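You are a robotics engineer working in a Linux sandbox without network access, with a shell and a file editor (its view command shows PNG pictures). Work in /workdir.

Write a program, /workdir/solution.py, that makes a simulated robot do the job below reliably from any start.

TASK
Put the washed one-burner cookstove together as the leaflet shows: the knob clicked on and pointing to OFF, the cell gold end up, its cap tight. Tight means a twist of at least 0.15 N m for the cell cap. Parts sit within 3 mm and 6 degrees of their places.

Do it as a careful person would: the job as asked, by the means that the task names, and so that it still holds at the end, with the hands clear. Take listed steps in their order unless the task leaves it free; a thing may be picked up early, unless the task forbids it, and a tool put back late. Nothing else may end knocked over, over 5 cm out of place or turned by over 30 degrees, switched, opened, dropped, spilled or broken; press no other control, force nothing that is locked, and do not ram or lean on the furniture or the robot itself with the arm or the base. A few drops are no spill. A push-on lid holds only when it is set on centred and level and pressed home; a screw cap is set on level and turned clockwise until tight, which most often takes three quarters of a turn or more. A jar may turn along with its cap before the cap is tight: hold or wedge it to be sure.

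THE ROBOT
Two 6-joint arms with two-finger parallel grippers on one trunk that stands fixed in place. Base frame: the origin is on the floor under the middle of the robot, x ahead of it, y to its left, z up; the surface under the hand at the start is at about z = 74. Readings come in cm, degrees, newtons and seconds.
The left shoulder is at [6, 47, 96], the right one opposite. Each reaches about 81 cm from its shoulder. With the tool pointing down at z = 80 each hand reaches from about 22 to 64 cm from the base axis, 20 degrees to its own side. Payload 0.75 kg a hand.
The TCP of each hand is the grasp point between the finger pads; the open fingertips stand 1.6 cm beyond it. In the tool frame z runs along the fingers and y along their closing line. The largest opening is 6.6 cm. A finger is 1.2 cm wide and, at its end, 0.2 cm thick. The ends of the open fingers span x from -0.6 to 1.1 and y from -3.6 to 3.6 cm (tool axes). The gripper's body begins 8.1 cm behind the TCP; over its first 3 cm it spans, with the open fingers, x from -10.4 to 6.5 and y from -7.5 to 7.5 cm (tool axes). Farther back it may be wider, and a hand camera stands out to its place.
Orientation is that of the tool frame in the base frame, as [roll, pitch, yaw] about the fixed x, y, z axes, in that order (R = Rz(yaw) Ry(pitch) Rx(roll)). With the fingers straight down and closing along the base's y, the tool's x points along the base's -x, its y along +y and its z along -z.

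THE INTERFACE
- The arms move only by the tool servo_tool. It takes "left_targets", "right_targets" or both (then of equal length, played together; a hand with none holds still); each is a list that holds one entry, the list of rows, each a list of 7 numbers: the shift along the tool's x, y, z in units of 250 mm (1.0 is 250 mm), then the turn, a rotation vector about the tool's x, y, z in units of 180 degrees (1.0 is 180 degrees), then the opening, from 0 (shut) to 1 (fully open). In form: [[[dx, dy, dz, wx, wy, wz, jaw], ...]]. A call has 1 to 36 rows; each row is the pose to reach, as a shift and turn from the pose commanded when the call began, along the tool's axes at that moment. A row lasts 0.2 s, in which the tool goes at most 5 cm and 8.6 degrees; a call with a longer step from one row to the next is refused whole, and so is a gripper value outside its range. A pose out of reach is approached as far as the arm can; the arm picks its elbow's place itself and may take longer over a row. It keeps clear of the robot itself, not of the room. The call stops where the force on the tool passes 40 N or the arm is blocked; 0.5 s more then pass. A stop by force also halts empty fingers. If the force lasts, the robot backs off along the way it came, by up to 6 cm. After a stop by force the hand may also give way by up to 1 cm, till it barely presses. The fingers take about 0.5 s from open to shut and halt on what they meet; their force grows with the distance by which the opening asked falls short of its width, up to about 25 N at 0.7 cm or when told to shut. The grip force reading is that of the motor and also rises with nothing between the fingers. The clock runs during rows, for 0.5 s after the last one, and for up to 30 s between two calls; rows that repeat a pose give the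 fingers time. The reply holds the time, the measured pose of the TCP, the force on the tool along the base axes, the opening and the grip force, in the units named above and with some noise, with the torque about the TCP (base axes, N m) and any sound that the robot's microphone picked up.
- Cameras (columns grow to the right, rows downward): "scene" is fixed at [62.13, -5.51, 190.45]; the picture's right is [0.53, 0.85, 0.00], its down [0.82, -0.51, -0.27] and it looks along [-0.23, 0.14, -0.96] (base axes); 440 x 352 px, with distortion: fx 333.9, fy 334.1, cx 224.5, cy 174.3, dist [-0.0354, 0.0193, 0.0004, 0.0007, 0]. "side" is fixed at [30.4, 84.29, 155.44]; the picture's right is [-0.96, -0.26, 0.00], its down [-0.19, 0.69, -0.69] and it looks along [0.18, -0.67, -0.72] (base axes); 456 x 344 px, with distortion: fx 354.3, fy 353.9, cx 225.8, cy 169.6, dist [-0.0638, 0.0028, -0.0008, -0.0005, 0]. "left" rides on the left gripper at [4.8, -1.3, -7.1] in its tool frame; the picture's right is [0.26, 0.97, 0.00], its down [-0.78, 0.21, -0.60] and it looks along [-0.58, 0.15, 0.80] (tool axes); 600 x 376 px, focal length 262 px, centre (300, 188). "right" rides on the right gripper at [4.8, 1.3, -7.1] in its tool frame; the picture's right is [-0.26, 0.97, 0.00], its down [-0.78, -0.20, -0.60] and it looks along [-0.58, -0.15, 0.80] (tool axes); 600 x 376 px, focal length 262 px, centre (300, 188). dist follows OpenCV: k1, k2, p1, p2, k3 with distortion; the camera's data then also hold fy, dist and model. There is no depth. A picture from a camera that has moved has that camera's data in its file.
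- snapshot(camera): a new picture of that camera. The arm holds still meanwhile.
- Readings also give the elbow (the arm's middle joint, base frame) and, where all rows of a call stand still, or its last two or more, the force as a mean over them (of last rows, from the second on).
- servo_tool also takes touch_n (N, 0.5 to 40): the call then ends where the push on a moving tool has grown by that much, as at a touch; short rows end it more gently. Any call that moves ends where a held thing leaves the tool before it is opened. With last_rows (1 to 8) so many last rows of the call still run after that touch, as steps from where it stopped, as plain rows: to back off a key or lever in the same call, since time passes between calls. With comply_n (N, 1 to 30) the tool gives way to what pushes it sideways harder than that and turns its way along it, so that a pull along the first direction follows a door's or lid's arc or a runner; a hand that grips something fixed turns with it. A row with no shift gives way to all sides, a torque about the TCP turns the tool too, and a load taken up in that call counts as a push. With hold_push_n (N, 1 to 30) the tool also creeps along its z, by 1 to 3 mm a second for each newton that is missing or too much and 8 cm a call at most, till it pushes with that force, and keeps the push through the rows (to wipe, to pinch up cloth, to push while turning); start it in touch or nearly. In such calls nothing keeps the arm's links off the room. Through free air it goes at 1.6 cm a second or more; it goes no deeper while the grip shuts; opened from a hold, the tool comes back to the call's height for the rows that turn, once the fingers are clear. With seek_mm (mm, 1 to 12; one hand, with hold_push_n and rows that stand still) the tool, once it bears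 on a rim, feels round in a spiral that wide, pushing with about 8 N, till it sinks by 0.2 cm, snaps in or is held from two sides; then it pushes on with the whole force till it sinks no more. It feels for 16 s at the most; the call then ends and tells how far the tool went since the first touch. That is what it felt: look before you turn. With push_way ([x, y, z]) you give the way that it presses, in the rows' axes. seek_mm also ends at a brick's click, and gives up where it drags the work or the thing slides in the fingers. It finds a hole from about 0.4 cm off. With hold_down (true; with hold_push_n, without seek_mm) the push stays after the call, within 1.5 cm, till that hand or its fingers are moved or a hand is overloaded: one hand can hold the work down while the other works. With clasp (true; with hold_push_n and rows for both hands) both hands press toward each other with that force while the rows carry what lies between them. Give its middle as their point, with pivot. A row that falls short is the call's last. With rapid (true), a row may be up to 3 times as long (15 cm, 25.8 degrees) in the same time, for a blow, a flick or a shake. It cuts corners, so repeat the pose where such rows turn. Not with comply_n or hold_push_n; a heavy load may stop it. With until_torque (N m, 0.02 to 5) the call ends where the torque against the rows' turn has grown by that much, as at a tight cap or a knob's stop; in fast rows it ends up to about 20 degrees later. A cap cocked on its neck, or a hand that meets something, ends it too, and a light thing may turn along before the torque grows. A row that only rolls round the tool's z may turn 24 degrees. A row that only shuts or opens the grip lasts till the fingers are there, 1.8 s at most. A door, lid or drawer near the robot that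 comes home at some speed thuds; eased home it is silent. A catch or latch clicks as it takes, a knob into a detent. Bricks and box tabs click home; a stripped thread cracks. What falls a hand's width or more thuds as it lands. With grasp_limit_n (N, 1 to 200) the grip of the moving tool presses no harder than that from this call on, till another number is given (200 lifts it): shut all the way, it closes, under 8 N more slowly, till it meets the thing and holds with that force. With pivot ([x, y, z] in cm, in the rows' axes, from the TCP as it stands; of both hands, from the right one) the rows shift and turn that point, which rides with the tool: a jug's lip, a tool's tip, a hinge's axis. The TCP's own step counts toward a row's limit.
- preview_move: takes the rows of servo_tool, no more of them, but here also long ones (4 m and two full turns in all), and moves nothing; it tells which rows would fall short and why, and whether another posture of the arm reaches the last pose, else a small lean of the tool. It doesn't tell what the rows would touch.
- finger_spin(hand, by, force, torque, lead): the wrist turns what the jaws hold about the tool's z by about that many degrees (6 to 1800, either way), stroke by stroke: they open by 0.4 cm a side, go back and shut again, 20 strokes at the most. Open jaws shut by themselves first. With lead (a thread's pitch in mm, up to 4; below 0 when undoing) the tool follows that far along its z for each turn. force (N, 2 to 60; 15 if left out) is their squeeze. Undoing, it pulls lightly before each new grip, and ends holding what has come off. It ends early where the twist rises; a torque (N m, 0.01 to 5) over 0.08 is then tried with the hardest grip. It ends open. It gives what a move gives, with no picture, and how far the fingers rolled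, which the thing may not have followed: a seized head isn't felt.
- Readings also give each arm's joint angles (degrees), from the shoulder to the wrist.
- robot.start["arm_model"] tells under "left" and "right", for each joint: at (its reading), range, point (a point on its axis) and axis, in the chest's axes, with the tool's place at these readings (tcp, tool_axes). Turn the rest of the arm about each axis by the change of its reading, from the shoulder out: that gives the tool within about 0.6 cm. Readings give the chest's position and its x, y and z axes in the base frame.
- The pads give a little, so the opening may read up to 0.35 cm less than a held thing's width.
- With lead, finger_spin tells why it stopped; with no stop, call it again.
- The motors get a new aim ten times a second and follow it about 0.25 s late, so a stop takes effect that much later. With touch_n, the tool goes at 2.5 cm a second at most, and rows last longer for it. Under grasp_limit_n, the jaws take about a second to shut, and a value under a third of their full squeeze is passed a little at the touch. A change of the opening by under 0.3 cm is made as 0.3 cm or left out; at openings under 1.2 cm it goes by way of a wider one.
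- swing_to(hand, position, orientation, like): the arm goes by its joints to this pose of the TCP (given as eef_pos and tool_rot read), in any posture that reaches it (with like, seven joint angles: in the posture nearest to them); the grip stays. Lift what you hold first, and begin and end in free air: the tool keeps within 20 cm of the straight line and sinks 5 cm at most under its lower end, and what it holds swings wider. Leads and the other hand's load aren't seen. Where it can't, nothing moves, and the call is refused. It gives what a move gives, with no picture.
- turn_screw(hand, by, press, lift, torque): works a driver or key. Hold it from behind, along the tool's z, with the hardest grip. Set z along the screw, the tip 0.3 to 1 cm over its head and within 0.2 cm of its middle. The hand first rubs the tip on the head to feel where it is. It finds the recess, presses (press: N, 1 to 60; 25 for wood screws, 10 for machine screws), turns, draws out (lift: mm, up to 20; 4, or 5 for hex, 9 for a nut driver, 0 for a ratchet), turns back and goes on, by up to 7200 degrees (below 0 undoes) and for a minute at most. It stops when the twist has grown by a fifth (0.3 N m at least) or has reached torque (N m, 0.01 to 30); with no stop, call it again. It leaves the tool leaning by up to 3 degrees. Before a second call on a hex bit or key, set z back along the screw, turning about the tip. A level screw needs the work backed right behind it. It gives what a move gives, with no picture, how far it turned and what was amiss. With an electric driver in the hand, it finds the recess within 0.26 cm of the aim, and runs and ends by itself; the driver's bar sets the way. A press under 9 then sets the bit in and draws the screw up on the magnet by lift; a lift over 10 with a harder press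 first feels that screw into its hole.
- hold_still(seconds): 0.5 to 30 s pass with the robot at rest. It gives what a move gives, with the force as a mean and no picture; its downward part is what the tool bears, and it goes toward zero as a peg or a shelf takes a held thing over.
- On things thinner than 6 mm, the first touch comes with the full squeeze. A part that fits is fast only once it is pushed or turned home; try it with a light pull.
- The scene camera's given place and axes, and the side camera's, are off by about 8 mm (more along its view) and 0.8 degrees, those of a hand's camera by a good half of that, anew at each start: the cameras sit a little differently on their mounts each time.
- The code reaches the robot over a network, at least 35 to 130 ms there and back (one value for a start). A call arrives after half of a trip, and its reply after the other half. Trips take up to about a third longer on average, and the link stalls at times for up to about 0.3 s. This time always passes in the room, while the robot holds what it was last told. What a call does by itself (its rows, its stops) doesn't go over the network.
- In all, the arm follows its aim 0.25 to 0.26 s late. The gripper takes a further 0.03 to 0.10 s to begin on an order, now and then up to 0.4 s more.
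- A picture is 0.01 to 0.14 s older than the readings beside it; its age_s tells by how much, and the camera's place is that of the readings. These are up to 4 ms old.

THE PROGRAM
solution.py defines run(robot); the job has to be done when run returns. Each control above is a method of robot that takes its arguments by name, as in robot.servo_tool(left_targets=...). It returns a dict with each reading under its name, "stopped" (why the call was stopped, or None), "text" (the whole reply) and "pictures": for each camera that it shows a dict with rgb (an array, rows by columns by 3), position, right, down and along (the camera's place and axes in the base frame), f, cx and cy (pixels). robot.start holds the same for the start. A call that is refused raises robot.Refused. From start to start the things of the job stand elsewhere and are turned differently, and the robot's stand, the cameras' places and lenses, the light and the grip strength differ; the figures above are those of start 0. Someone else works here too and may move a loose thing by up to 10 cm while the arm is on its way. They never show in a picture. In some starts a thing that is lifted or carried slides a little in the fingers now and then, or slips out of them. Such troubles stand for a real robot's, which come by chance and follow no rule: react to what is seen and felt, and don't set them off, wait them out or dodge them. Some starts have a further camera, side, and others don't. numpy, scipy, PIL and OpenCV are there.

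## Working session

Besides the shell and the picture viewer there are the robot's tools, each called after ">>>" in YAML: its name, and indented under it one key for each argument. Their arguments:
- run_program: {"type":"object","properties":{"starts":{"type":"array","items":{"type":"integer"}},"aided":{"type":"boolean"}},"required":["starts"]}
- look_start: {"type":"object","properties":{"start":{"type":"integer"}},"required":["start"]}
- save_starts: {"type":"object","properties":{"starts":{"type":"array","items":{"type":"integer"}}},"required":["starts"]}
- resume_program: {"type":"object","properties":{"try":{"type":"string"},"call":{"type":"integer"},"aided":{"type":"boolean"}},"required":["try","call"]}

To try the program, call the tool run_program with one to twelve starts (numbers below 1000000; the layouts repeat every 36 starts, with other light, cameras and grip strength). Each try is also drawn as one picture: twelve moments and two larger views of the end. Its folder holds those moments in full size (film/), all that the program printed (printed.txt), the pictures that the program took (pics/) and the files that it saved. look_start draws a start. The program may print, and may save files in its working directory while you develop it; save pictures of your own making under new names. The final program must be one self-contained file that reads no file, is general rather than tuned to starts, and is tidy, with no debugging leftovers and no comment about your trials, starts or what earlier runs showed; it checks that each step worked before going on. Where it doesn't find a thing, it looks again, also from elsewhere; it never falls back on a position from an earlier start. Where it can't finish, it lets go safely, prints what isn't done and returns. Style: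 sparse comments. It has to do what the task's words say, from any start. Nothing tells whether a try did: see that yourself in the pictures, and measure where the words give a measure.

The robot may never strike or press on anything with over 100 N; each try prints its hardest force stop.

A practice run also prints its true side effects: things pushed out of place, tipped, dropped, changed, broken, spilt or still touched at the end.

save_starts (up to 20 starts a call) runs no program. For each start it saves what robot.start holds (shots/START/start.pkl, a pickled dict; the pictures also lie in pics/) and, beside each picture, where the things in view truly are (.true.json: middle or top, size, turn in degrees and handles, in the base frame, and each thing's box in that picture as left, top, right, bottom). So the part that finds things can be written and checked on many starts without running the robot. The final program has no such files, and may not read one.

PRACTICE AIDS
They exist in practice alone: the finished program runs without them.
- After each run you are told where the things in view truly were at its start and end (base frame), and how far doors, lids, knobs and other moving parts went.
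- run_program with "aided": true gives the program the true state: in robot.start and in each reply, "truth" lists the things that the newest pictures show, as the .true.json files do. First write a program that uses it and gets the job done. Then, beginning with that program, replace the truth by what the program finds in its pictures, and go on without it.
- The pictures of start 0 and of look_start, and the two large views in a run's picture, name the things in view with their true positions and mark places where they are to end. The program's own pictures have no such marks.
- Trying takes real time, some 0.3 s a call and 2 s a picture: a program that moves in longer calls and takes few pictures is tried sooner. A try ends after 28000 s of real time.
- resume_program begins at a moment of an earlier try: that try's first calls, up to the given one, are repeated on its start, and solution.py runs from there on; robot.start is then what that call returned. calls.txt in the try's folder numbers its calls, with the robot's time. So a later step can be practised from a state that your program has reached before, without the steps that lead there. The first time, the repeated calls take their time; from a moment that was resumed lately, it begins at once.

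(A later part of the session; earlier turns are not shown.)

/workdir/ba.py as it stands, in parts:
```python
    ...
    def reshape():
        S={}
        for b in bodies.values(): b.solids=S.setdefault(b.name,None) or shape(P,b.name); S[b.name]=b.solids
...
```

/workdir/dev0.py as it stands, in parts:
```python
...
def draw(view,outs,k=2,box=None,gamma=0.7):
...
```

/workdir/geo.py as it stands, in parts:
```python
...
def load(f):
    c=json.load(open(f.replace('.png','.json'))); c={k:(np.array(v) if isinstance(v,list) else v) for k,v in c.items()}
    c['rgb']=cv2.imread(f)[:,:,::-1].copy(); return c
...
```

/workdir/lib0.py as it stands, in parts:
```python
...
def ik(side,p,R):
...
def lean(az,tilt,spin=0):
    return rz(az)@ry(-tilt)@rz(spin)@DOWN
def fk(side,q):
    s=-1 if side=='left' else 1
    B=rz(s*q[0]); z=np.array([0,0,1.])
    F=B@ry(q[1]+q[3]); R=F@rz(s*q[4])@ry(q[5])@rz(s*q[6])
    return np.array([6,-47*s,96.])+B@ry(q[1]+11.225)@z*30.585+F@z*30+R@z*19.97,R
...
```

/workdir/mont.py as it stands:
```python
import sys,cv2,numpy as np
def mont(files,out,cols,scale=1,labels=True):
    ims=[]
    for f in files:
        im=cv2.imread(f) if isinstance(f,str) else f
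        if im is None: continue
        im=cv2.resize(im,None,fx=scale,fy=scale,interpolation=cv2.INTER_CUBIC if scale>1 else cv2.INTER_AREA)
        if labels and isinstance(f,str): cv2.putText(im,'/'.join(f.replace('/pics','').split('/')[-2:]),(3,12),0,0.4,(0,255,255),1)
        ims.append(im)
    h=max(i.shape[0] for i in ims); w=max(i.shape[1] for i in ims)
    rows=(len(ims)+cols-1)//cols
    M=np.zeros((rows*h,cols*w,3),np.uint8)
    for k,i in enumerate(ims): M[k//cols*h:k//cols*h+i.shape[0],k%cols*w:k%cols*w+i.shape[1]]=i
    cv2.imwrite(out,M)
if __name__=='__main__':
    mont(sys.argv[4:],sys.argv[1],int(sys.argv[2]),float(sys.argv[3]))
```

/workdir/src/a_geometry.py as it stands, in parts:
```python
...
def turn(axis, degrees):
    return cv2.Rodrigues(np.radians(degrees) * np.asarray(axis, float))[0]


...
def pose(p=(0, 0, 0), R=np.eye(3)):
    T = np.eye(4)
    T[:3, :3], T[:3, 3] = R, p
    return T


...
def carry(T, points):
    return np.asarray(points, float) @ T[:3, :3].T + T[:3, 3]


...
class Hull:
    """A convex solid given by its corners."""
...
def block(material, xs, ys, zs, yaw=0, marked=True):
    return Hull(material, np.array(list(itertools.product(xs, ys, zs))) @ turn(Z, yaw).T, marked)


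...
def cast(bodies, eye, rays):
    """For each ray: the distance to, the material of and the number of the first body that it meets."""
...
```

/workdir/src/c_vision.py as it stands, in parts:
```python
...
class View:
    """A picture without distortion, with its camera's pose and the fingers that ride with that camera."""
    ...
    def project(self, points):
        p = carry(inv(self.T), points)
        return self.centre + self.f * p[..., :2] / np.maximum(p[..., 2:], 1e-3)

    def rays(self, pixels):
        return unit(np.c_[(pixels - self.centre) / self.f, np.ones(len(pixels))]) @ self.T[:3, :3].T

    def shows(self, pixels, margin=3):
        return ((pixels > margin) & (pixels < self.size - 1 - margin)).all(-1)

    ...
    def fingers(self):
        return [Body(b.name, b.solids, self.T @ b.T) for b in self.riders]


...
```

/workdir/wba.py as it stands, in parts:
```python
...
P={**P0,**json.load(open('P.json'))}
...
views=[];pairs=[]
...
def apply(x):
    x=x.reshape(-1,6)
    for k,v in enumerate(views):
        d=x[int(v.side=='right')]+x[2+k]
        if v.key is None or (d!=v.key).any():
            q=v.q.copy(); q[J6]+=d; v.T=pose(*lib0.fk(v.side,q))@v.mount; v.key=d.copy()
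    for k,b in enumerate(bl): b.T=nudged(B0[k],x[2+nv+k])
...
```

View /workdir/v/a.png

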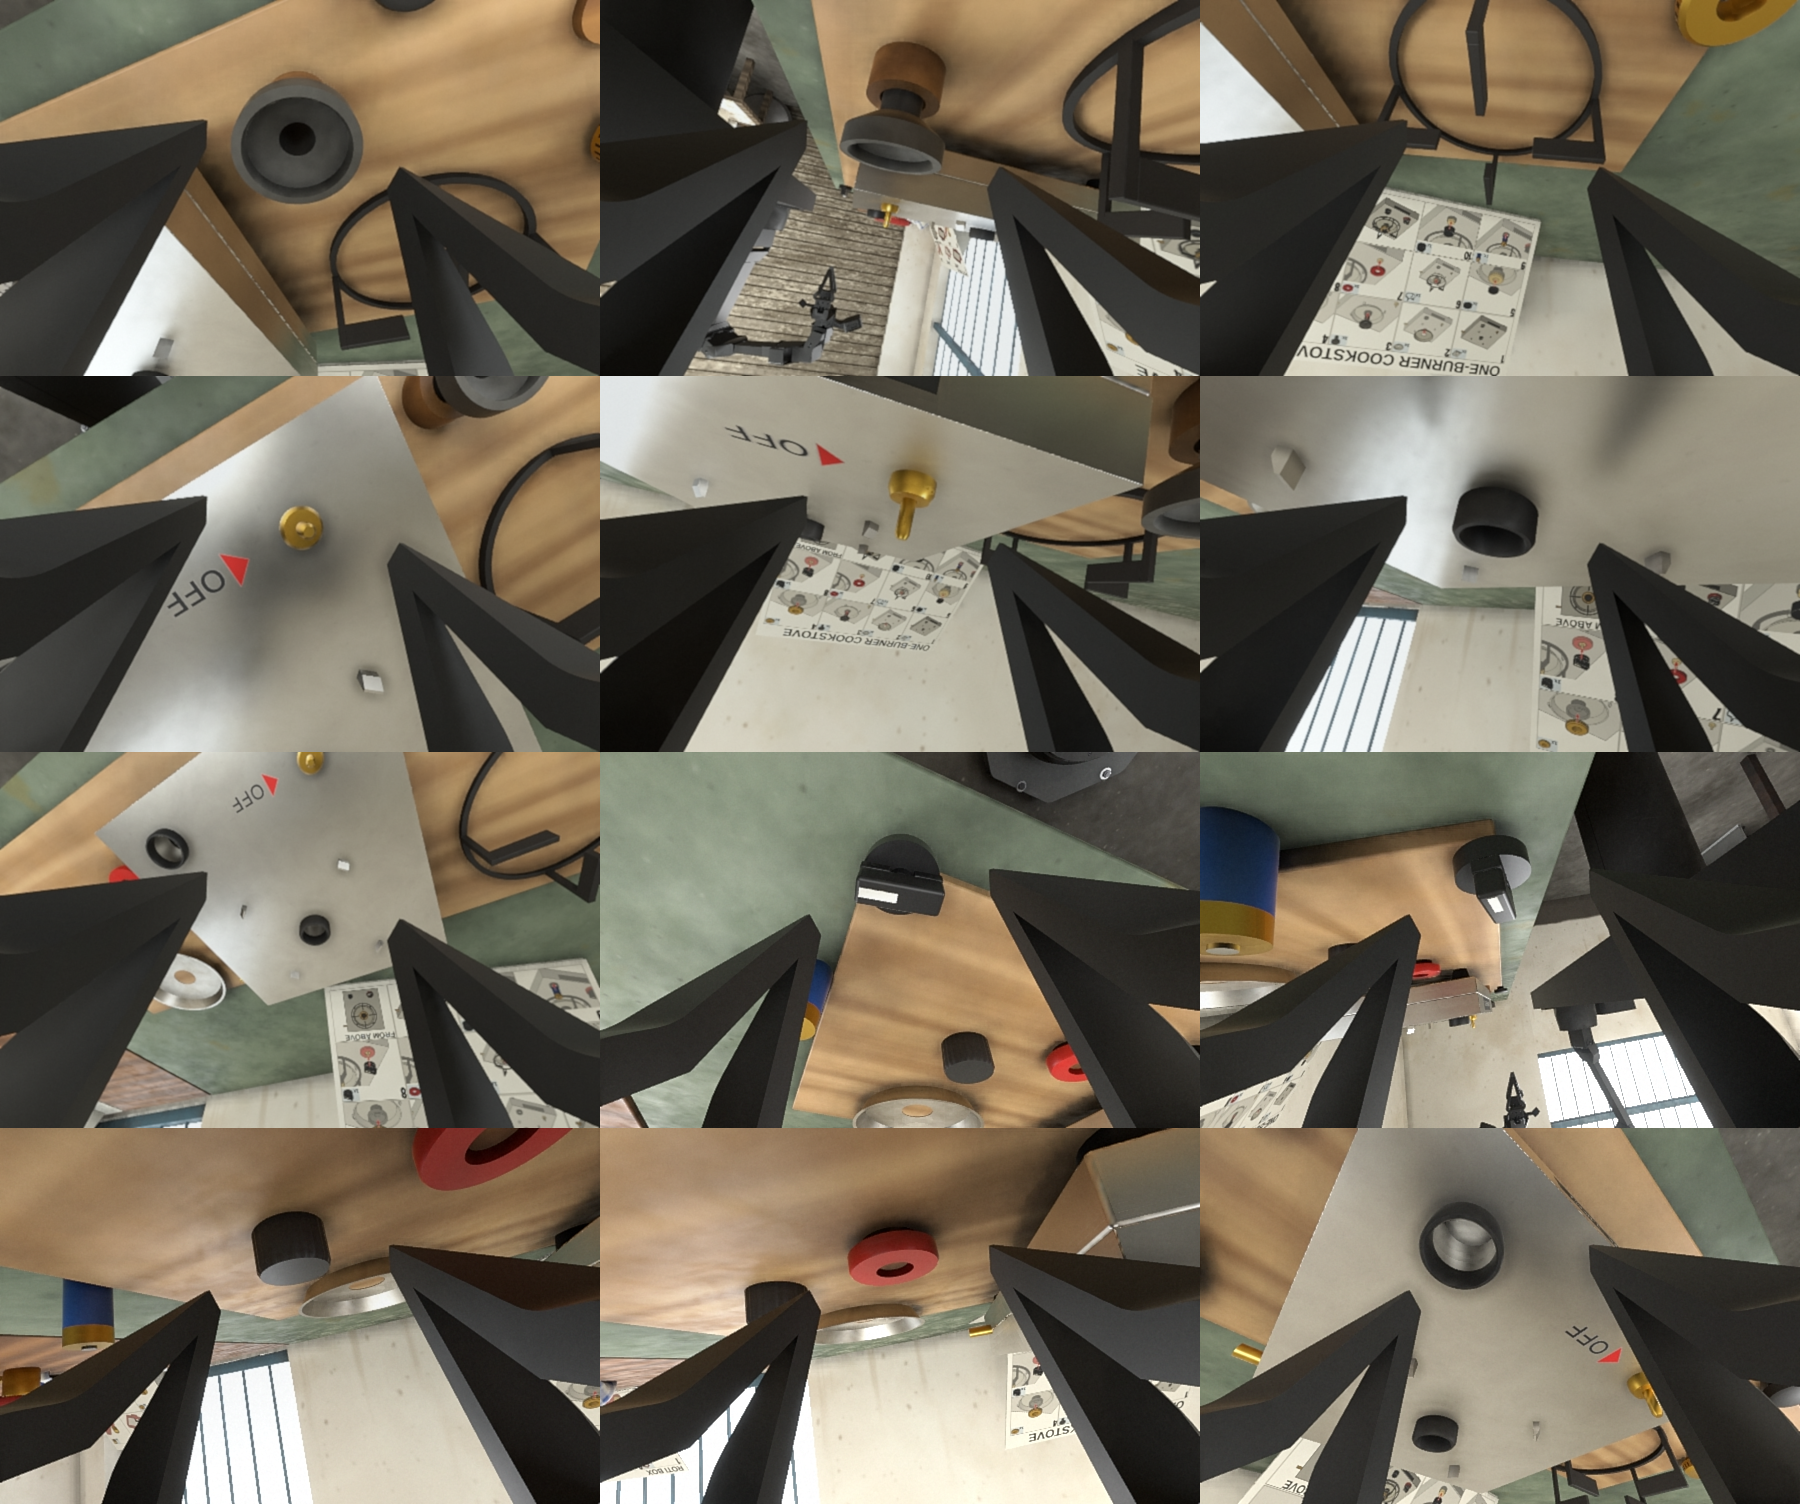

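```bash
cd /workdir && for i in 004 005 006 007 008 009 010; do echo "== $i"; ls runs/${i}_start0; sed -n '/^def run/,$p' runs/${i}_start0/solution.py | head -30; wc -l runs/${i}_start0/printed.txt; done; cat an1.py
```

```text
== 004
calls.txt
film
film.png
pics
printed.txt
solution.py
def run(robot):
    L=Arm(robot,'left'); Rr=Arm(robot,'right')
    print([a for a in dir(robot) if not a.startswith('_')])
    print(robot.start.get('truth'))
    r=Rr.go([35,-25,104],DOWN); print(r['text']); print(r.keys(), r['pictures'].keys())
    for p,R in [([55,12,104],DOWN),([60,10,98],ry(-15)@DOWN),([64,5,95],ry(-30)@DOWN),([64,12,95],ry(-30)@DOWN),([64,20,95],ry(-30)@DOWN),([68,20,98],ry(-45)@DOWN),([68,12,98],ry(-45)@DOWN),([68,5,98],ry(-45)@DOWN),([45,7,100],DOWN),([40,7,100],DOWN),([35,7,100],DOWN)]:
        L.go(p,R)
        r=robot.snapshot(camera='left')
    print(r['text']); print(r.keys()); print(r.get('truth'))
38 runs/004_start0/printed.txt
== 005
calls.txt
film
film.png
pics
printed.txt
solution.py
def run(robot):
    L=Arm(robot,'left')
    for b in plan():
        L.go(b[1],b[2]); robot.snapshot(camera='left')
12 runs/005_start0/printed.txt
== 006
calls.txt
film
film.png
log.pkl
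pics
printed.txt
solution.py
def run(robot):
    global print
    log=[]
    print=lambda *a: None
    L=Arm(robot,'left')
    def rec(tag): log.append((tag,L.cp.copy(),L.cR.copy(),{k:v for k,v in L.r.items() if k.startswith('left') or k=='t'}))
    p0=np.array([49,8,95.]); R0=lean(-42,30)
    L.go(p0,R0); rec('go')
    L.go(p0,R0,hold=3); rec('hold')
    L.go(p0,R0,hold=10); rec('hold')
    q0,_=ik('left',p0,R0)
    for j in [0,1,3,4,5,6]:
        for d in [0.5,1,1.5,2,2.2,2.3,2.0,1.5,1,0.5,0,-0.5,-1,-1.2,-1.3,0]:
            q=q0.copy(); q[j]+=d
            L.go(*fk('left',q),hold=1); rec(f'j{j}')
    for k in range(3):
        L.go([35,30,100],lean(0,0,40)); rec('far')
        L.go([55,30,92],lean(-20,30,-20)); rec('far2')
        L.go(p0,R0); rec('back')
    pickle.dump(log,open('log.pkl','wb'))
0 runs/006_start0/printed.txt
== 007
calls.txt
film
film.png
pics
printed.txt
solution.py
def run(robot):
    global print
    log=[]
    print=lambda *a: None
    L=Arm(robot,'left')
    def rec(tag): log.append((tag,L.cp.copy(),L.cR.copy(),{k:v for k,v in L.r.items() if k.startswith('left') or k=='t'}))
    def path(qs):
        rows=[]
        for q in qs:
            p,R=fk('left',q)
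            rows.append([float(x) for x in [*(L.cR.T@(p-L.cp)/25),*(Rot.from_matrix(L.cR.T@R).as_rotvec(degrees=True)/180),1]])
        L.take(robot.servo_tool(left_targets=[rows])); L.cp,L.cR=p,R
    p0=np.array([49,8,92.]); R0=lean(-42,30)
    q0,_=ik('left',p0,R0)
    up=np.array([0,0,1.])
    L.go(p0+8*up,R0); rec('go')
    L.go(p0,R0); rec('down')
    for k in range(6): L.take(robot.hold_still(seconds=0.5)); rec('hs')
    for k in range(3): L.go(); rec('still')
    L.go(p0+4*up,R0); rec('up')
    for k in range(4): L.take(robot.hold_still(seconds=0.5)); rec('hs')
    for k in range(3): L.go(); rec('still')
    for k in range(8): L.go(p0+(3.5-k*.5)*up,R0,step=0.1); rec('slowdown')
    rng=np.random.default_rng(0)
    A=np.array([0.7,1.5,0,1.5,1.5,1.5,1.5])
    for per in [1,2]:
      for k in range(6):
        q=q0+rng.uniform(-1,1,7); q[2]=0; q[1]-=2
        n=10*per
        path([q+A*(1-i/n)*(-1)**(i//per) for i in range(n+1)]); rec(f'dither{per}')
17 runs/007_start0/printed.txt
== 008
calls.txt
film
film.png
log.pkl
pics
printed.txt
solution.py
def run(robot):
    global print
    log=[]
    print=lambda *a: None
    L=Arm(robot,'left')
    def rec(tag): log.append((tag,L.cp.copy(),L.cR.copy(),{k:v for k,v in L.r.items() if k.startswith('left') or k=='t'}))
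    def path(qs):
        rows=[]
        for q in qs:
            p,R=fk('left',q)
            rows.append([float(x) for x in [*(L.cR.T@(p-L.cp)/25),*(Rot.from_matrix(L.cR.T@R).as_rotvec(degrees=True)/180),1]])
        L.take(robot.servo_tool(left_targets=[rows])); L.cp,L.cR=p,R
    p0=np.array([49,8,92.]); R0=lean(-42,30)
    q0,_=ik('left',p0,R0)
    up=np.array([0,0,1.])
    L.go(p0+8*up,R0); rec('go')
    L.go(p0,R0); rec('down')
    for k in range(6): L.take(robot.hold_still(seconds=0.5)); rec('hs')
    for k in range(3): L.go(); rec('still')
    L.go(p0+4*up,R0); rec('up')
    for k in range(4): L.take(robot.hold_still(seconds=0.5)); rec('hs')
    for k in range(3): L.go(); rec('still')
    for k in range(8): L.go(p0+(3.5-k*.5)*up,R0,step=0.1); rec('slowdown')
    rng=np.random.default_rng(0)
    A=np.array([0.5,1.4,0,-1.2,1.2,1.2,1.2])
    for per in [1,2]:
      for k in range(6):
        q=q0+rng.uniform(-1,1,7); q[2]=0; q[1]-=2
        n=10*per
        path([q+A*(1-i/n)*(-1)**(i//per) for i in range(n+1)]); rec(f'dither{per}')
0 runs/008_start0/printed.txt
== 009
calls.txt
film
film.png
log.pkl
pics
printed.txt
solution.py
def run(robot):
    log=[]
    for side in ['left','right']:
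        A=Arm(robot,side)
        if side=='left':
            B=Arm(robot,'right'); B.go([30,-35,100],DOWN)
        else: A=B
        for p,R in views(side):
            z=max(p[2],A.cp[2])+4
            A.go([*A.cp[:2],z]); A.go([*p[:2],z],R); A.go(p,R,hold=2)
            s=robot.snapshot(camera=side)
            log.append(dict(side=side,pic=s['pictures'][side],r={k:v for k,v in A.r.items() if k.startswith(side)}))
        A.go([*A.cp[:2],102]); A.go([30,40 if side=='left' else -40,102],DOWN)
    pickle.dump(log,open('log.pkl','wb'))
6 runs/009_start0/printed.txt
== 010
calls.txt
film
film.png
pics
printed.txt
solution.py
def run(robot):
    L=Arm(robot,'left')
    show('prev',robot.preview_move(left_targets=[[[0,0,0.1,0,0,0,1]]]))
    r=robot.preview_move(left_targets=[[[-2,0,0,0,0,0,1]]]); show('prev',r); print({k:v for k,v in r.items() if k not in ('text','truth')})
    R=lean(-42,10); p=np.array([42,12,90.])
    q,_=ik('left',p,R)
    r=robot.swing_to(hand='left',position=list(p),orientation=[float(x) for x in Rot.from_matrix(R).as_euler('xyz',degrees=True)],like=[float(x) for x in q]); show('swing',r); print(q)
    L.take(r); L.cp=p; L.cR=R
    show('shut',L.go(jaw=0))
    show('d',L.go(p-[0,0,3],step=0.5))
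    show('touch',L.go(p-[0,0,10],step=0.25,touch_n=6))
    L.cp=L.p.copy()
    show('still',L.go(hold=2))
    for k in range(4): show('push',L.go(L.cp-[0,0,0.7],step=0.25,hold=2))
    show('up',L.go(L.cp+[0,0,7],step=1,hold=2))
    show('dn',L.go(L.cp-[0,0,3],step=0.5,hold=2))
    show('holdpush',L.go(hold=15,hold_push_n=10))
    show('still',L.go(hold=2))
    show('up',L.go(L.cp+[0,0,7],step=1,hold=2))
    show('far',L.go(L.cp+[25,0,5],step=3,hold=2))
34 runs/010_start0/printed.txt
from lib0 import *
import sys,glob
np.set_printoptions(suppress=True,precision=2,linewidth=200)
log=pickle.load(open(sorted(glob.glob('runs/*/**/log.pkl',recursive=True))[-1],'rb'))
q0=None;last=None
for tag,p,R,r in log:
    qc,_=ik('left',p,R); qm,_=ik('left',r['left_eef_pos'],Rot.from_euler('xyz',r['left_tool_rot'],degrees=True).as_matrix())
    if q0 is None: q0=qc; print(q0)
    if tag[0]=='j':
        j=int(tag[1])
        if tag!=last: print('\n',tag,end=' ')
        print(f'{qc[j]-q0[j]:.1f}:{qm[j]-qc[j]:.2f}',end=' ')
    else: print('\n',tag,r['t'],qm-qc,np.array(r['left_eef_pos'])-p,r['left_wrist_force'],end='')
    last=tag
```

```bash
cd /workdir && sed -i "s#sorted(glob.glob('runs/\*/\*\*/log.pkl',recursive=True))\[-1\]#sys.argv[1]#" an1.py && python3 an1.py runs/006_start0/log.pkl; echo; python3 an1.py runs/008_start0/log.pkl; echo; cut -c1-420 runs/010_start0/printed.txt; head -c 2500 runs/004_start0/printed.txt
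```

```text
[42.25 27.31  0.   77.43 -0.18 45.27  0.34]

 go 2.0 [ 0.1  -0.48  0.    0.42  0.22  0.66  0.28] [-0.38  0.14  0.09] [-8.1, 7.8, -1.1]
 hold 3.4 [ 0.08 -0.31  0.    0.33  0.02 -0.12  0.14] [-0.13  0.01  0.11] [-2.8, 3.0, 2.4]
 hold 6.2 [ 0.08 -0.31  0.    0.34  0.02 -0.14  0.14] [-0.13  0.01  0.1 ] [-2.3, 3.0, 1.5]
 j0 0.5:-0.19 1.0:-0.10 1.5:-0.14 2.0:-0.04 2.2:-0.25 2.3:-0.24 2.0:0.06 1.5:0.03 1.0:-0.12 0.5:-0.16 0.0:0.09 -0.5:0.06 -1.0:0.04 -1.2:0.18 -1.3:0.14 0.0:-0.16 
 j1 0.5:-0.67 1.0:-0.33 1.5:-0.39 2.0:-0.40 2.2:-0.36 2.3:-0.45 2.0:-0.16 1.5:0.38 1.0:0.86 0.5:1.38 -0.0:1.83 -0.5:1.82 -1.0:1.59 -1.2:1.72 -1.3:1.56 -0.0:0.23 
 j3 0.5:-0.50 1.0:-0.73 1.5:-0.32 2.0:-0.33 2.2:-0.53 2.3:-0.24 2.0:0.06 1.5:0.42 1.0:0.09 0.5:-0.15 0.0:0.30 -0.5:-0.05 -1.0:-0.30 -1.2:0.02 -1.3:-0.30 0.0:-0.77 
 j4 0.5:-0.04 1.0:0.36 1.5:0.12 2.0:0.55 2.2:0.26 2.3:0.27 2.0:0.57 1.5:0.07 1.0:0.45 0.5:0.36 -0.0:0.46 -0.5:0.61 -1.0:0.11 -1.2:0.11 -1.3:0.21 -0.0:0.34 
 j5 0.5:-0.12 1.0:-0.21 1.5:-0.32 2.0:-0.42 2.2:0.08 2.3:-0.02 2.0:0.28 1.5:0.63 1.0:0.77 0.5:0.37 0.0:0.21 -0.5:0.14 -1.0:0.68 -1.2:0.33 -1.3:0.43 0.0:0.16 
 j6 0.5:-0.57 1.0:-0.02 1.5:0.01 2.0:0.14 2.2:0.02 2.3:-0.11 2.0:0.19 1.5:0.34 1.0:0.31 0.5:0.47 0.0:-0.13 -0.5:0.02 -1.0:0.32 -1.2:0.52 -1.3:0.62 0.0:-0.35 
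 far 103.9 [-0.04  1.03  0.   -0.86  0.19 -0.1  -0.58] [ 0.41 -0.29 -0.17] [7.5, -4.5, 0.6]
 far2 106.7 [-0.03 -0.51  0.    0.68  0.83  0.44 -0.35] [-0.48  0.02 -0.05] [-7.6, 2.0, 0.1]
 back 108.7 [-0.16 -0.05  0.   -0.01  0.04  0.06 -0.25] [0.09 0.12 0.05] [-8.1, 8.2, -1.6]
 far 111.5 [ 0.18  0.98  0.   -0.45  0.17 -0.69 -0.56] [ 0.36 -0.4  -0.35] [7.0, -4.4, 1.5]
 far2 114.3 [ 0.14 -0.94  0.    0.84  0.39  0.42  0.13] [-0.55 -0.03  0.24] [-8.5, 2.2, -0.6]
 back 116.1 [-0.   -0.7   0.    1.27  0.07 -0.77  0.03] [-0.24  0.2  -0.02] [-8.5, 8.2, -1.2]
 far 119.0 [-0.2   1.17  0.   -0.41  0.32 -0.74 -0.87] [ 0.46 -0.26 -0.48] [5.5, -4.5, 0.0]
 far2 121.8 [-0.07 -1.07  0.    1.09  0.84  0.47 -0.46] [-0.65  0.11  0.19] [-8.5, 2.1, 0.8]
 back 123.6 [-0.06 -0.88  0.    1.09  0.11 -0.31 -0.04] [-0.25  0.27  0.2 ] [-8.0, 7.6, -2.1]
[42.25 25.39  0.   70.83 -0.16 53.77  0.31]

 go 2.2 [ 0.2  -0.5   0.    0.71 -0.12  0.19  0.42] [-0.37  0.11 -0.02] [-8.8, 8.1, -2.1]
 down 3.2 [ 0.15 -0.47  0.   -0.78 -0.04  0.75  0.24] [ 0.03 -0.22  0.87] [1.3, -1.1, 4.3]
 hs 4.2 [ 0.12 -0.4   0.   -0.62  0.13  0.42  0.08] [ 0.04 -0.24  0.75] [2.0, -1.2, 3.9]
 hs 5.3 [ 0.12 -0.4   0.   -0.62  0.13  0.42  0.08] [ 0.04 -0.24  0.75] [1.4, -2.3, 4.0]
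 hs 6.4 [ 0.12 -0.4   0.   -0.62  0.13  0.42  0.08] [ 0.04 -0.24  0.75] [3.0, -2.6, 4.7]
 hs 7.5 [ 0.12 -0.4   0.   -0.62  0.13  0.42  0.08] [ 0.04 -0.24  0.75] [1.6, -1.6, 4.3]
 hs 8.6 [ 0.12 -0.4   0.   -0.62  0.13  0.42  0.08] [ 0.04 -0.24  0.75] [1.8, -2.1, 4.8]
 hs 9.7 [ 0.12 -0.4   0.   -0.62  0.13  0.42  0.08] [ 0.04 -0.24  0.75] [1.3, -2.2, 4.0]
 still 10.5 [ 0.12 -0.4   0.   -0.62  0.13  0.42  0.08] [ 0.04 -0.24  0.75] [2.4, -1.8, 4.8]
 still 11.3 [ 0.12 -0.4   0.   -0.62  0.13  0.42  0.08] [ 0.04 -0.24  0.75] [0.9, -2.4, 3.8]
 still 12.3 [ 0.12 -0.4   0.   -0.62  0.13  0.42  0.08] [ 0.04 -0.24  0.75] [2.3, -1.6, 3.8]
 up 13.1 [ 0.15  1.89  0.    0.4  -0.02 -0.28  0.24] [-0.19 -0.03 -2.13] [-0.1, 0.5, -4.9]
 hs 14.2 [ 0.16  1.85  0.    0.25 -0.02  0.    0.25] [-0.21 -0.02 -2.04] [-0.8, 1.3, -4.8]
 hs 15.3 [ 0.16  1.85  0.    0.25 -0.02  0.    0.25] [-0.21 -0.02 -2.04] [-0.4, 0.7, -5.1]
 hs 16.3 [ 0.16  1.85  0.    0.25 -0.02  0.    0.25] [-0.21 -0.02 -2.04] [-1.0, 1.0, -5.1]
 hs 17.4 [ 0.16  1.85  0.    0.25 -0.02  0.    0.25] [-0.21 -0.02 -2.04] [-0.6, 1.7, -5.7]
 still 18.2 [ 0.16  1.85  0.    0.25 -0.02  0.    0.25] [-0.21 -0.02 -2.04] [-1.3, 1.1, -6.1]
 still 19.0 [ 0.16  1.85  0.    0.25 -0.02  0.    0.25] [-0.21 -0.02 -2.04] [-1.2, 1.4, -5.4]
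 still 19.8 [ 0.16  1.85  0.    0.25 -0.02  0.    0.25] [-0.21 -0.02 -2.04] [-0.6, 1.9, -6.3]
 slowdown 21.4 [ 0.17  1.52  0.   -0.41 -0.03  0.48  0.26] [-0.11 -0.12 -1.35] [8.9, -6.3, -0.1]
 slowdown 23.0 [ 0.11  1.19  0.   -0.42  0.    0.44  0.18] [-0.06 -0.1  -0.99] [6.9, -6.5, 1.1]
 slowdown 24.6 [ 0.08  0.96  0.   -0.45  0.02  0.39  0.14] [-0.02 -0.1  -0.74] [6.9, -7.1, 1.8]
 slowdown 26.1 [ 0.1   0.74  0.   -0.34  0.01  0.4   0.17] [-0.07 -0.08 -0.59] [6.2, -6.9, 1.5]
 slowdown 27.7 [ 0.05  0.4   0.   -0.17  0.04  0.36  0.1 ] [-0.08 -0.01 -0.36] [6.7, -4.8, 2.4]
 slowdown 29.3 [ 0.09  0.07  0.   -0.37  0.01  0.4   0.16] [-0.03 -0.1   0.11] [3.5, -3.5, 1.4]
 slowdown 30.9 [ 0.07 -0.24  0.   -0.41  0.03  0.55  0.12] [-0.02 -0.08  0.42] [1.9, -1.5, 1.7]
 slowdown 32.5 [ 0.09 -0.56  0.   -0.25  0.    0.41  0.16] [-0.04 -0.09  0.66] [3.0, -2.2, 4.0]
 dither1 35.3 [-0.05  1.18  0.   -0.03  0.46  0.35 -0.41] [-0.13  0.04 -1.24] [-2.3, 2.3, -4.6]
 dither1 38.1 [-0.02  0.6   0.    0.04  0.43  0.41 -0.09] [-0.18  0.06 -0.7 ] [-3.0, 2.1, -3.1]
 dither1 40.9 [ 0.01  1.13  0.    0.2   0.31 -0.11 -0.21] [-0.12  0.01 -1.26] [3.1, -1.4, -1.6]
 dither1 43.7 [ 0.09  0.13  0.    0.22  0.05 -0.12  0.06] [-0.12 -0.02 -0.26] [-0.8, 1.6, -1.0]
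 dither1 46.5 [-0.11  0.32  0.    0.18  0.16  0.09 -0.17] [-0.04  0.14 -0.46] [2.8, -3.2, 0.8]
 dither1 49.3 [ 0.06  0.63  0.    0.02  0.38 -0.03 -0.17] [-0.12 -0.09 -0.64] [4.5, -4.4, 0.4]
 dither2 54.1 [-0.1   0.75  0.   -0.06  0.11  0.   -0.05] [ 0.05  0.06 -0.71] [1.3, -1.3, -0.1]
 dither2 58.8 [-0.14  0.45  0.    0.01  0.25  0.12 -0.18] [ 0.    0.11 -0.49] [-0.6, 0.9, -2.3]
 dither2 63.6 [-0.03  0.54  0.    0.14  0.31  0.22  0.11] [-0.14  0.07 -0.69] [0.2, -0.3, -1.2]
 dither2 68.4 [ 0.04  0.75  0.    0.15  0.03 -0.03  0.08] [-0.09  0.02 -0.86] [1.0, -0.5, -1.1]
 dither2 73.2 [-0.13  0.71  0.   -0.07  0.6   0.05 -0.49] [-0.02  0.01 -0.68] [-0.1, -0.6, -2.0]
 dither2 78.0 [-0.01  0.63  0.    0.22  0.41 -0.12 -0.3 ] [-0.13  0.01 -0.76] [2.1, -2.3, -1.3]
## prev None | every row is in reach
## prev None | left hand would fall short: row 1 (row 1: the arm is stretched; short by 35.0 cm and 0.0 degrees; no clear posture reaches the last pose from here)
{'stopped': None, 'left hand would fall short': 'row 1 (row 1: the arm is stretched; short by 35.0 cm and 0.0 degrees; no clear posture reaches the last pose from here)', 'pictures': {}}
## swing None | t: 1.6 ; left_eef_pos: [41.84, 11.96, 89.79] ; left_tool_rot: [-180.0, 9.3, 138.4] ; left_wrist_force: [1.3, -1.1, 3.3] ; left_moment: [0.14, 0.2, 0.05] ; left_gripper_width: 6.6 ; left_gripper_force: 0.0 ; left_joint angles: [44.5, 26.8, 0.0, 83.9, -0.5, 60.0, 3.1]
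[44.35572448 26.38478953  0.         84.22975792 -0.47514761 59.39459661
  2.56188763]
cmd [42. 12. 90.]
## shut None | t: 2.8 ; left_eef_pos: [41.8, 12.04, 89.52] ; left_tool_rot: [180.0, 9.2, 138.1] ; left_wrist_force: [-3.2, 2.9, 2.1] ; left_mean force: [-1.57, 0.89, 1.88] ; left_moment: [-0.17, -0.08, 0.02] ; left_gripper_width: 0.0 ; left_gripper_force: 19.2 ; left_joint angles: [44.5, 26.9, 0.0, 84.2, -0.5, 59.7, 2.8]
cmd [42. 12. 87.]
## d None | t: 4.8 ; left_eef_pos: [41.88, 11.95, 86.65] ; left_tool_rot: [180.0, 9.2, 138.1] ; left_wrist_force: [2.2, -2.7, 3.3] ; left_moment: [0.21, 0.19, 0.04] ; left_gripper_width: 0.0 ; left_gripper_force: 19.6 ; left_joint angles: [44.5, 29.3, 0.0, 86.1, -0.5, 55.4, 2.8]
cmd [42. 12. 80.]
## touch stopped in row 14 (left hand): the force on the tool changed by as much as was asked; the commanded pose now lies on the row's line, as far along as the tool got | t: 8.2 ; left_eef_pos: [41.85, 12.04, 83.98] ; left_tool_rot: [-179.9, 9.3, 138.1] ; left_wrist_force: [0.2, 0.4, 3.7] ; left_moment: [-0.06, -0.18, -0.03] ; left_gripper_width: 0.0 ; left_gripper_force: 19.6 ; left_joint angles: [44.4, 31.5, 0.0,
cmd [41.85 12.04 83.98]
## still None | t: 9.4 ; left_eef_pos: [41.85, 12.04, 83.98] ; left_tool_rot: [180.0, 9.3, 138.1] ; left_wrist_force: [6.3, -6.6, 2.5] ; left_mean force: [4.2, -4.22, 2.76] ; left_moment: [-0.05, 0.03, 0.02] ; left_gripper_width: 0.0 ; left_gripper_force: 19.4 ; left_joint angles: [44.4, 31.5, 0.0, 88.0, -0.5, 51.2, 2.8]
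cmd [41.85 12.04 83.28]
## push None | t: 11.0 ; left_eef_pos: [41.86, 12.03, 83.97] ; left_tool_rot: [180.0, 9.4, 138.1] ; left_wrist_force: [-2.6, 2.2, 9.6] ; left_mean force: [1.62, -2.1, 10.0] ; left_moment: [-0.06, -0.02, 0.0] ; left_gripper_width: 0.0 ; left_gripper_force: 19.8 ; left_joint angles: [44.4, 31.5, 0.0, 88.1, -0.5, 51.1, 2.8]
cmd [41.85 12.04 82.58]
## push None | t: 12.6 ; left_eef_pos: [41.88, 12.03, 83.96] ; left_tool_rot: [-180.0, 9.5, 138.1] ; left_wrist_force: [0.0, 0.6, 16.5] ; left_mean force: [-0.47, 0.05, 16.68] ; left_moment: [0.38, 0.44, -0.02] ; left_gripper_width: 0.0 ; left_gripper_force: 19.9 ; left_joint angles: [44.4, 31.5, 0.0, 88.1, -0.5, 51.0, 2.8]
cmd [41.85 12.04 81.88]
## push None | t: 14.2 ; left_eef_pos: [42.04, 11.9, 83.99] ; left_tool_rot: [-180.0, 10.1, 138.1] ; left_wrist_force: [-3.1, 3.5, 19.8] ; left_mean force: [-3.73, 3.24, 20.63] ; left_moment: [0.43, 0.44, 0.02] ; left_gripper_width: 0.0 ; left_gripper_force: 19.7 ; left_joint angles: [44.4, 31.5, 0.0, 88.2, -0.6, 50.3, 2.8]
cmd [41.85 12.04 81.18]
## push None | t: 15.8 ; left_eef_pos: [42.15, 11.8, 83.96] ; left_tool_rot: [180.0, 10.8, 138.1] ; left_wrist_force: [-4.5, 4.7, 26.1] ; left_mean force: [-4.7, 4.58, 27.65] ; left_moment: [0.49, 0.58, 0.0] ; left_gripper_width: 0.0 ; left_gripper_force: 18.9 ; left_joint angles: [44.4, 31.4, 0.0, 88.4, -0.6, 49.5, 2.8]
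cmd [41.85 12.04 88.18]
## up None | t: 18.4 ; left_eef_pos: [41.46, 12.49, 86.74] ; left_tool_rot: [179.8, 6.9, 138.1] ; left_wrist_force: [-1.6, 0.7, -5.5] ; left_mean force: [-1.42, 0.67, -5.1] ; left_moment: [-0.19, -0.17, -0.02] ; left_gripper_width: 0.0 ; left_gripper_force: 19.4 ; left_joint angles: [44.4, 29.4, 0.0, 85.5, -0.6, 58.3, 2.8]
cmd [41.85 12.04 85.18]
## dn None | t: 20.8 ; left_eef_pos: [41.91, 12.02, 86.03] ; left_tool_rot: [179.9, 9.4, 138.1] ; left_wrist_force: [2.2, -2.0, 3.7] ; left_mean force: [1.88, -1.96, 3.43] ; left_moment: [0.21, 0.17, -0.01] ; left_gripper_width: 0.0 ; left_gripper_force: 19.9 ; left_joint angles: [44.4, 29.7, 0.0, 86.7, -0.6, 54.3, 2.8]
cmd [41.85 12.04 85.18]
## holdpush None | t: 24.5 ; left_eef_pos: [42.27, 11.66, 83.98] ; left_tool_rot: [179.9, 9.7, 138.1] ; left_wrist_force: [-1.7, 1.4, 13.3] ; left_mean force: [-1.97, 1.28, 10.25] ; left_moment: [0.24, 0.26, -0.01] ; left_gripper_width: 0.0 ; left_gripper_force: 19.7 ; left_joint angles: [44.4, 32.3, 0.0, 86.7, -0.6, 51.4, 2.8]
cmd [41.85 12.04 85.18]
## still None | t: 25.7 ; left_eef_pos: [42.27, 11.66, 83.98] ; left_tool_rot: [179.9, 9.7, 138.1] ; left_wrist_force: [-1.6, 1.2, 14.0] ; left_mean force: [-1.97, 1.28, 13.56] ; left_moment: [0.27, 0.34, 0.03] ; left_gripper_width: 0.0 ; left_gripper_force: 19.7 ; left_joint angles: [44.4, 32.3, 0.0, 86.7, -0.6, 51.4, 2.8]
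cmd [41.85 12.04 92.18]
## up None | t: 28.3 ; left_eef_pos: [41.91, 12.08, 88.11] ; left_tool_rot: [179.8, 6.8, 138.2] ; left_wrist_force: [-0.9, 1.0, -5.2] ; left_mean force: [-1.26, 0.89, -4.99] ; left_moment: [-0.19, -0.21, 0.03] ; left_gripper_width: 0.0 ; left_gripper_force: 19.7 ; left_joint angles: [44.4, 29.5, 0.0, 82.6, -0.6, 61.2, 2.8]
cmd [66.85 12.04 97.18]
## far None | t: 30.2 ; left_eef_pos: [56.24, 11.78, 92.52] ; left_tool_rot: [180.0, 8.8, 138.0] ; left_wrist_force: [-7.1, 4.8, -0.3] ; left_moment: [-0.07, -0.2, 0.01] ; left_gripper_width: 0.0 ; left_gripper_force: 19.4 ; left_joint angles: [34.7, 60.9, 0.0, 16.0, 1.1, 94.5, -7.2] ; left hand out of reach, approached as far as the arm can: row 6 (row 6: the arm is stretched; short by 2.4 cm and 0.0 degrees)
['Refused', 'start']
[{'name': 'drip dish', 'centre': [55.5, -19.2, 76.0], 'size': [14.5, 14.5, 1.7], 'yaw': 172.0, 'tilt': 0, 'foot_top_z': [75.2, 76.9]}, {'name': 'mixing tube', 'centre': [34.0, 27.5, 78.1], 'size': [5.8, 5.8, 5.8], 'yaw': -90.0, 'tilt': 0, 'foot_top_z': [75.2, 81.0]}, {'name': 'brass burner ring', 'centre': [42.0, 47.7, 76.2], 'size': [5.8, 5.8, 2.0], 'yaw': 82.0, 'tilt': 0, 'foot_top_z': [75.2, 77.1]}, {'name': 'burner top', 'centre': [29.0, 34.5, 76.1], 'size': [4.0, 4.0, 1.9], 'yaw': 128.0, 'tilt': 0, 'foot_top_z': [75.2, 77.1]}, {'name': 'pan support', 'centre': [50.5, 34.0, 78.7], 'size': [17.7, 17.7, 7.0], 'yaw': -90.0, 'tilt': 0, 'foot_top_z': [75.2, 82.2]}, {'name': 'knob collar', 'centre': [38.5, -12.0, 76.3], 'size': [4.8, 4.8, 0.9], 'yaw': -90.0, 'tilt': 0, 'foot_top_z': [75.9, 76.8]}, {'name': 'igniter cell', 'centre': [38.7, -34.4, 76.5], 'size': [2.6, 2.6, 5.0], 'yaw': 164.0, 'tilt': 0, 'foot_top_z': [74.0, 79.0]}, {'name': 'burner knob', 'centre': [28.9, -31.4, 76.6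], 'size': [3.8, 3.8, 2.8], 'yaw': -80.0, 'tilt': 0, 'foot_top_z': [75.2, 78.0]}, {'name': 'cell cap', 'centre': [41.4, -20.8, 76.4], 'size': [4.1, 4.1, 2.4], 'yaw': 68.0, 'tilt': 0, 'foot_top_z': [75.2, 77.5]}, {'name': 'one-burner stove body', 'centre': [46.2, 6.8, 79.9], 'size': [27.5, 28.0, 9.4], 'yaw': -90.0, 'tilt': 0, 'foot_top_z': [75.2, 84.6]}, {'name': 'burner parts board', 'centre': [45.0, 8.0, 75.7], 'size': [82.0, 33.0, 3.4], 'yaw': -90.0, 'tilt': 0, 'foot_top_z': [74.0, 77.4]}]
right cmd [ 35. -25. 104.] err [ 0.09  0.23 -0.58] [-0.4  0.8  0.1] F [8.8 5.4 2.6] w 6.6 None t 1.6 [37.3, 2.0, 0.0, 92.6, 0.2, 86.3, 37.1]
t: 1.6
left_eef_pos: [32.79, 13.48, 103.94]
left_tool_rot: [179.4, -0.5, -180.0]
left_wrist_force: [-0.7, 0.8, 0.0]
left_moment: [-0.03, -0.07, 0.01]
left_gripper_width: 6.6
left_gripper_force: 0.0
left_joint angles: [51.4, 14.3, 0.0, 75.1, 0.0, 91.4, 51.3]
left_elbow: [14.19, 36.7, 123.6]
right_eef_pos: [35.09, -24.77, 103.42]
right_tool_rot: [-179.6, -0.8, -179.9]
right_wrist_force: [8.8, 5.4, 2.6]
right_moment: [-0.12, 0.17, -0.01]
right_gripper_width: 6.6
right_gripper_force: 0.0
right_joint angles: [37.3, 2.0, 0.0, 92.6, 0.2, 86.3, 37.1]
right_elbow: [11.6, -42.82, 125.79]
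right joints allow a turn about the tool's z of: [130.0, -210.0]
chest position: [0.0, 0.0, 96.01]
chest axes: [[1.0, 0.0, 0.0], [0.0, 1.0, 0.0], [0.0, 0.0, 1.0]]
dict_keys(['stopped', 'text', 't', 'left_eef_pos', 'left_tool_rot', 'left_wrist_force', 'left_momen
```

```bash
cd /workdir
python3 -c "
import pickle,cv2
from mont import mont
log=pickle.load(open('runs/011_start0/log.pkl','rb'))
import numpy as np
g=lambda i:np.ascontiguousarray((255*(log[i]['pic']['rgb'][:,:,::-1]/255)**.6).astype(np.uint8))
mont([g(i) for i in [0,1,2,3,4,5,6,7,9]],'v/a.png',3)
"
```

```text
(no output)
```

View /workdir/v/a.png

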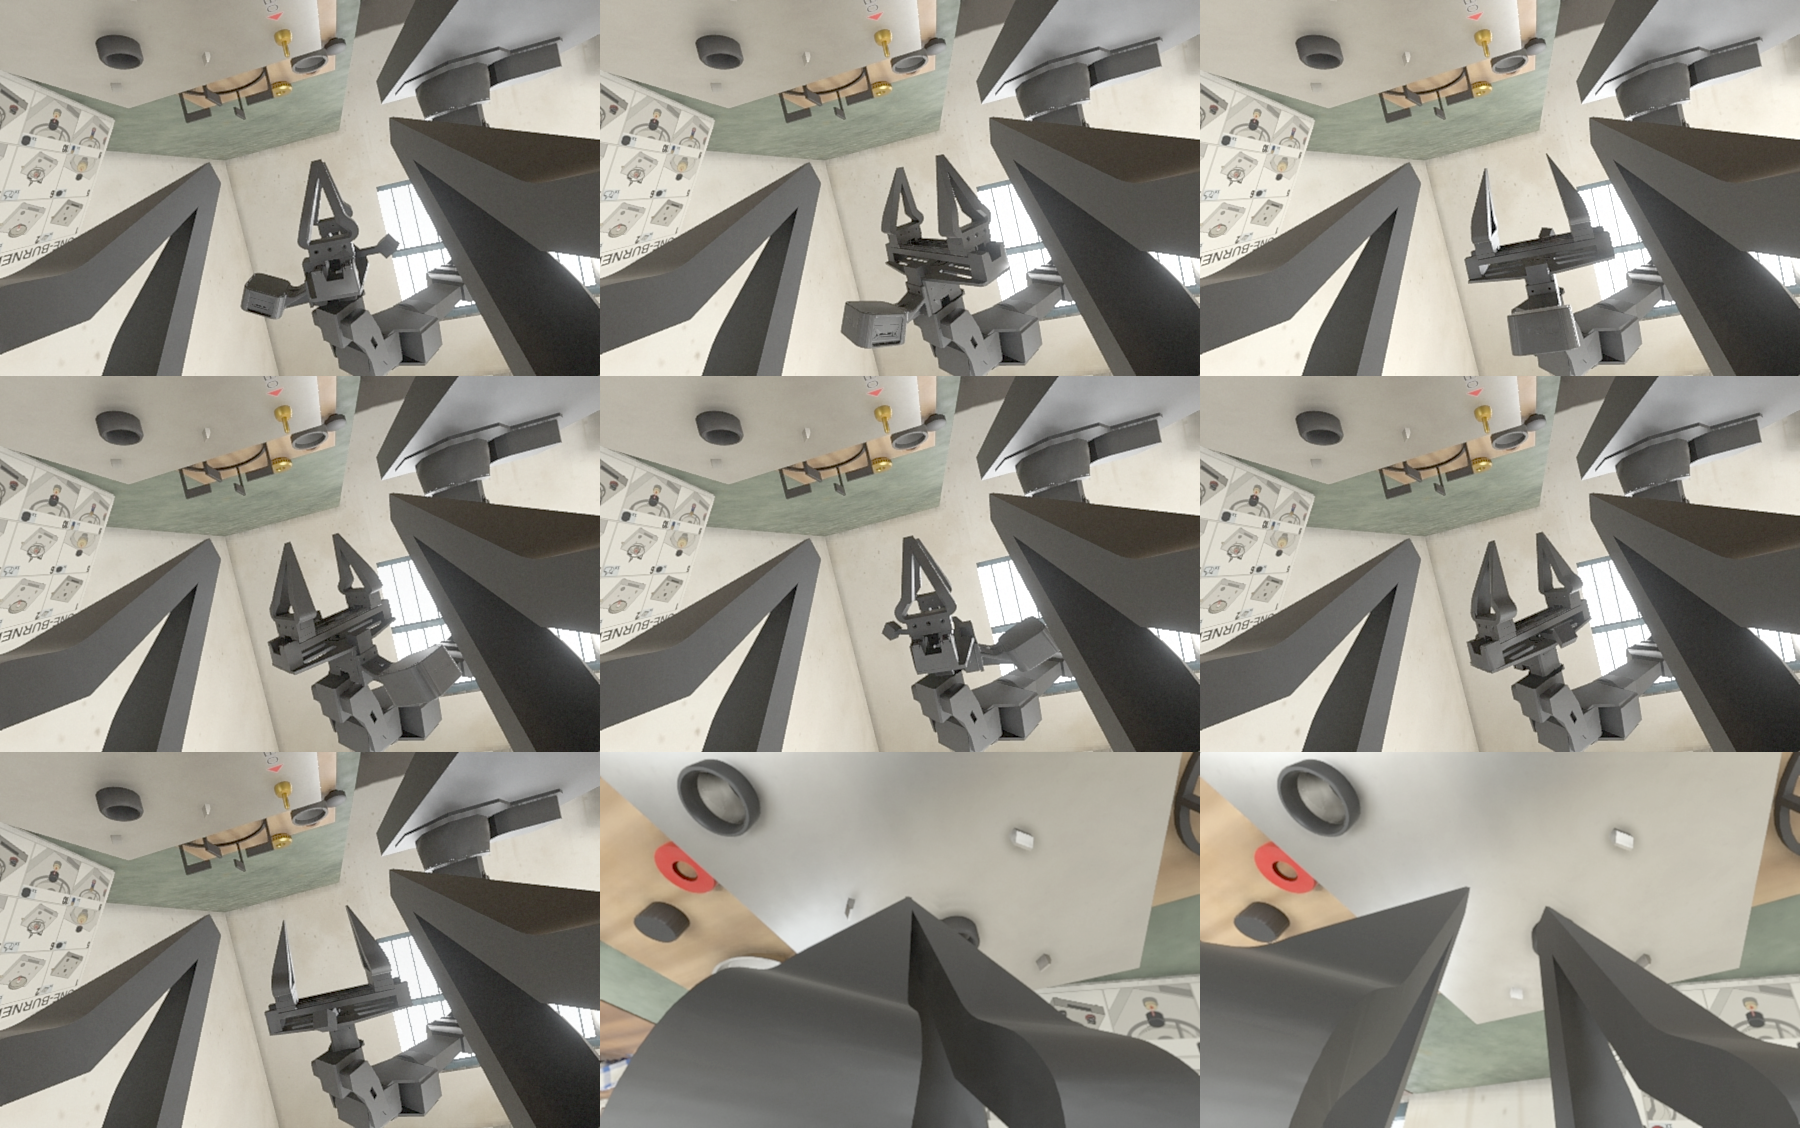

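```bash
cd /workdir && cat > h1.py <<'E'
from wba import *
x,P1=pickle.load(open('wba2.pkl','rb')); P.update(P1); apply(x)
X_=x.reshape(-1,6)
for k,v in enumerate(views):
    if 26<v.i<41: print(v.i,X_[2+k])
v0=views[0]
H=[block(DARK,(-2.6,2.6),(-7.5,7.5),(-11.6,-8.1)),block(DARK,(3.9,6.6),(-2.6,-.2),(-9.2,-6.4)),block(DARK,(-10.4,-5),(-2.4,2.4),(-15.3,-10.5)),block(DARK,(-4.5,3),(-3,3),(-22,-11.6))]
H+=[Hull(DARK,[(x,s*(3.3+y),z) for z,xs,ys in [(1.6,(-.2,.85),(0,.2)),(-5.,(-2.6,2.3),(.6,3.))] for x in xs for y in ys]) for s in (1,-1)]
ims=[]
for i,sp in enumerate([0,-45,-90,-135,-180,45,85]):
    if i in (1,3,5): continue
    q=lib0.ik('left',[36,14,98],lib0.lean(0,0,sp))[0]; q[J6]+=X_[0]; T=pose(*lib0.fk('left',q))
    v=View(log[i]['pic']); v.T=v0.T; im=draw(v,[],4)
    for h in H:
        for l in h.lines:
            a,b=((v.project(carry(T,l))+.5)*4).astype(int); cv2.line(im,tuple(a.tolist()),tuple(b.tolist()),(0,255,0),1)
    ims.append(im[140*4:370*4,220*4:470*4])
mont(ims,'v/a.png',2,.8)
ims=[]
for v in views:
    if v.i in (29,30,32,35,36,37,56,57):
        for a in (45,135,225,315):
            p=carry(v.stove.T,turn(Z,a)@[7.8,0,.4]); c=v.project(p); d=np.linalg.norm(p-v.T[:3,3])
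            if v.shows(c,25) and d<19 and cast(v.fingers(),v.T[:3,3],v.rays(c[None]))[2][0]<0:
                im=draw(v,[],6,gamma=1)
                h=Hull(STEEL,np.array([(r,y,z) for r,z in [(7.5,0),(8.1,0),(8.1,.3),(7.7,1),(7.5,1)] for y in (-.35,.35)])@turn(Z,a).T)
                for l in h.lines:
                    a_,b=((v.project(carry(v.stove.T,l))+.5)*6).astype(int); cv2.line(im,tuple(a_.tolist()),tuple(b.tolist()),(0,255,0),1)
                c=(c*6).astype(int); ims.append(im[c[1]-140:c[1]+140,c[0]-140:c[0]+140])
mont(ims,'v/b.png',5)
E
python3 h1.py
```

```text
27 [-0.04  0.06 -0.12  0.02  0.02  0.1 ]
28 [ 0.22  0.07 -0.2   0.13 -0.06  0.41]
29 [ 0.22  0.13 -0.38  0.16  0.09  0.38]
30 [ 0.35  0.05 -0.2   0.02 -0.04  0.51]
31 [ 0.09  0.16 -0.4   0.26  0.18  0.15]
32 [ 0.35  0.05  0.   -0.38 -0.27  0.93]
33 [ 0.33  0.21 -0.28  0.13  0.08  0.27]
34 [-1.61  0.49 -0.74 -2.1   2.08 -0.24]
35 [ 0.1  -0.03  0.13 -0.64  0.03  0.  ]
36 [-0.19 -0.1   0.22  0.29 -0.12 -0.09]
37 [-0.09 -0.08  0.21 -0.03  0.04  0.62]
38 [-0.68 -0.62  0.78  0.32 -0.18 -2.22]
39 [-0.38 -0.89  1.23  0.09 -0.42 -1.86]
40 [-0.89 -0.17  0.18  0.4   0.15 -2.53]
```

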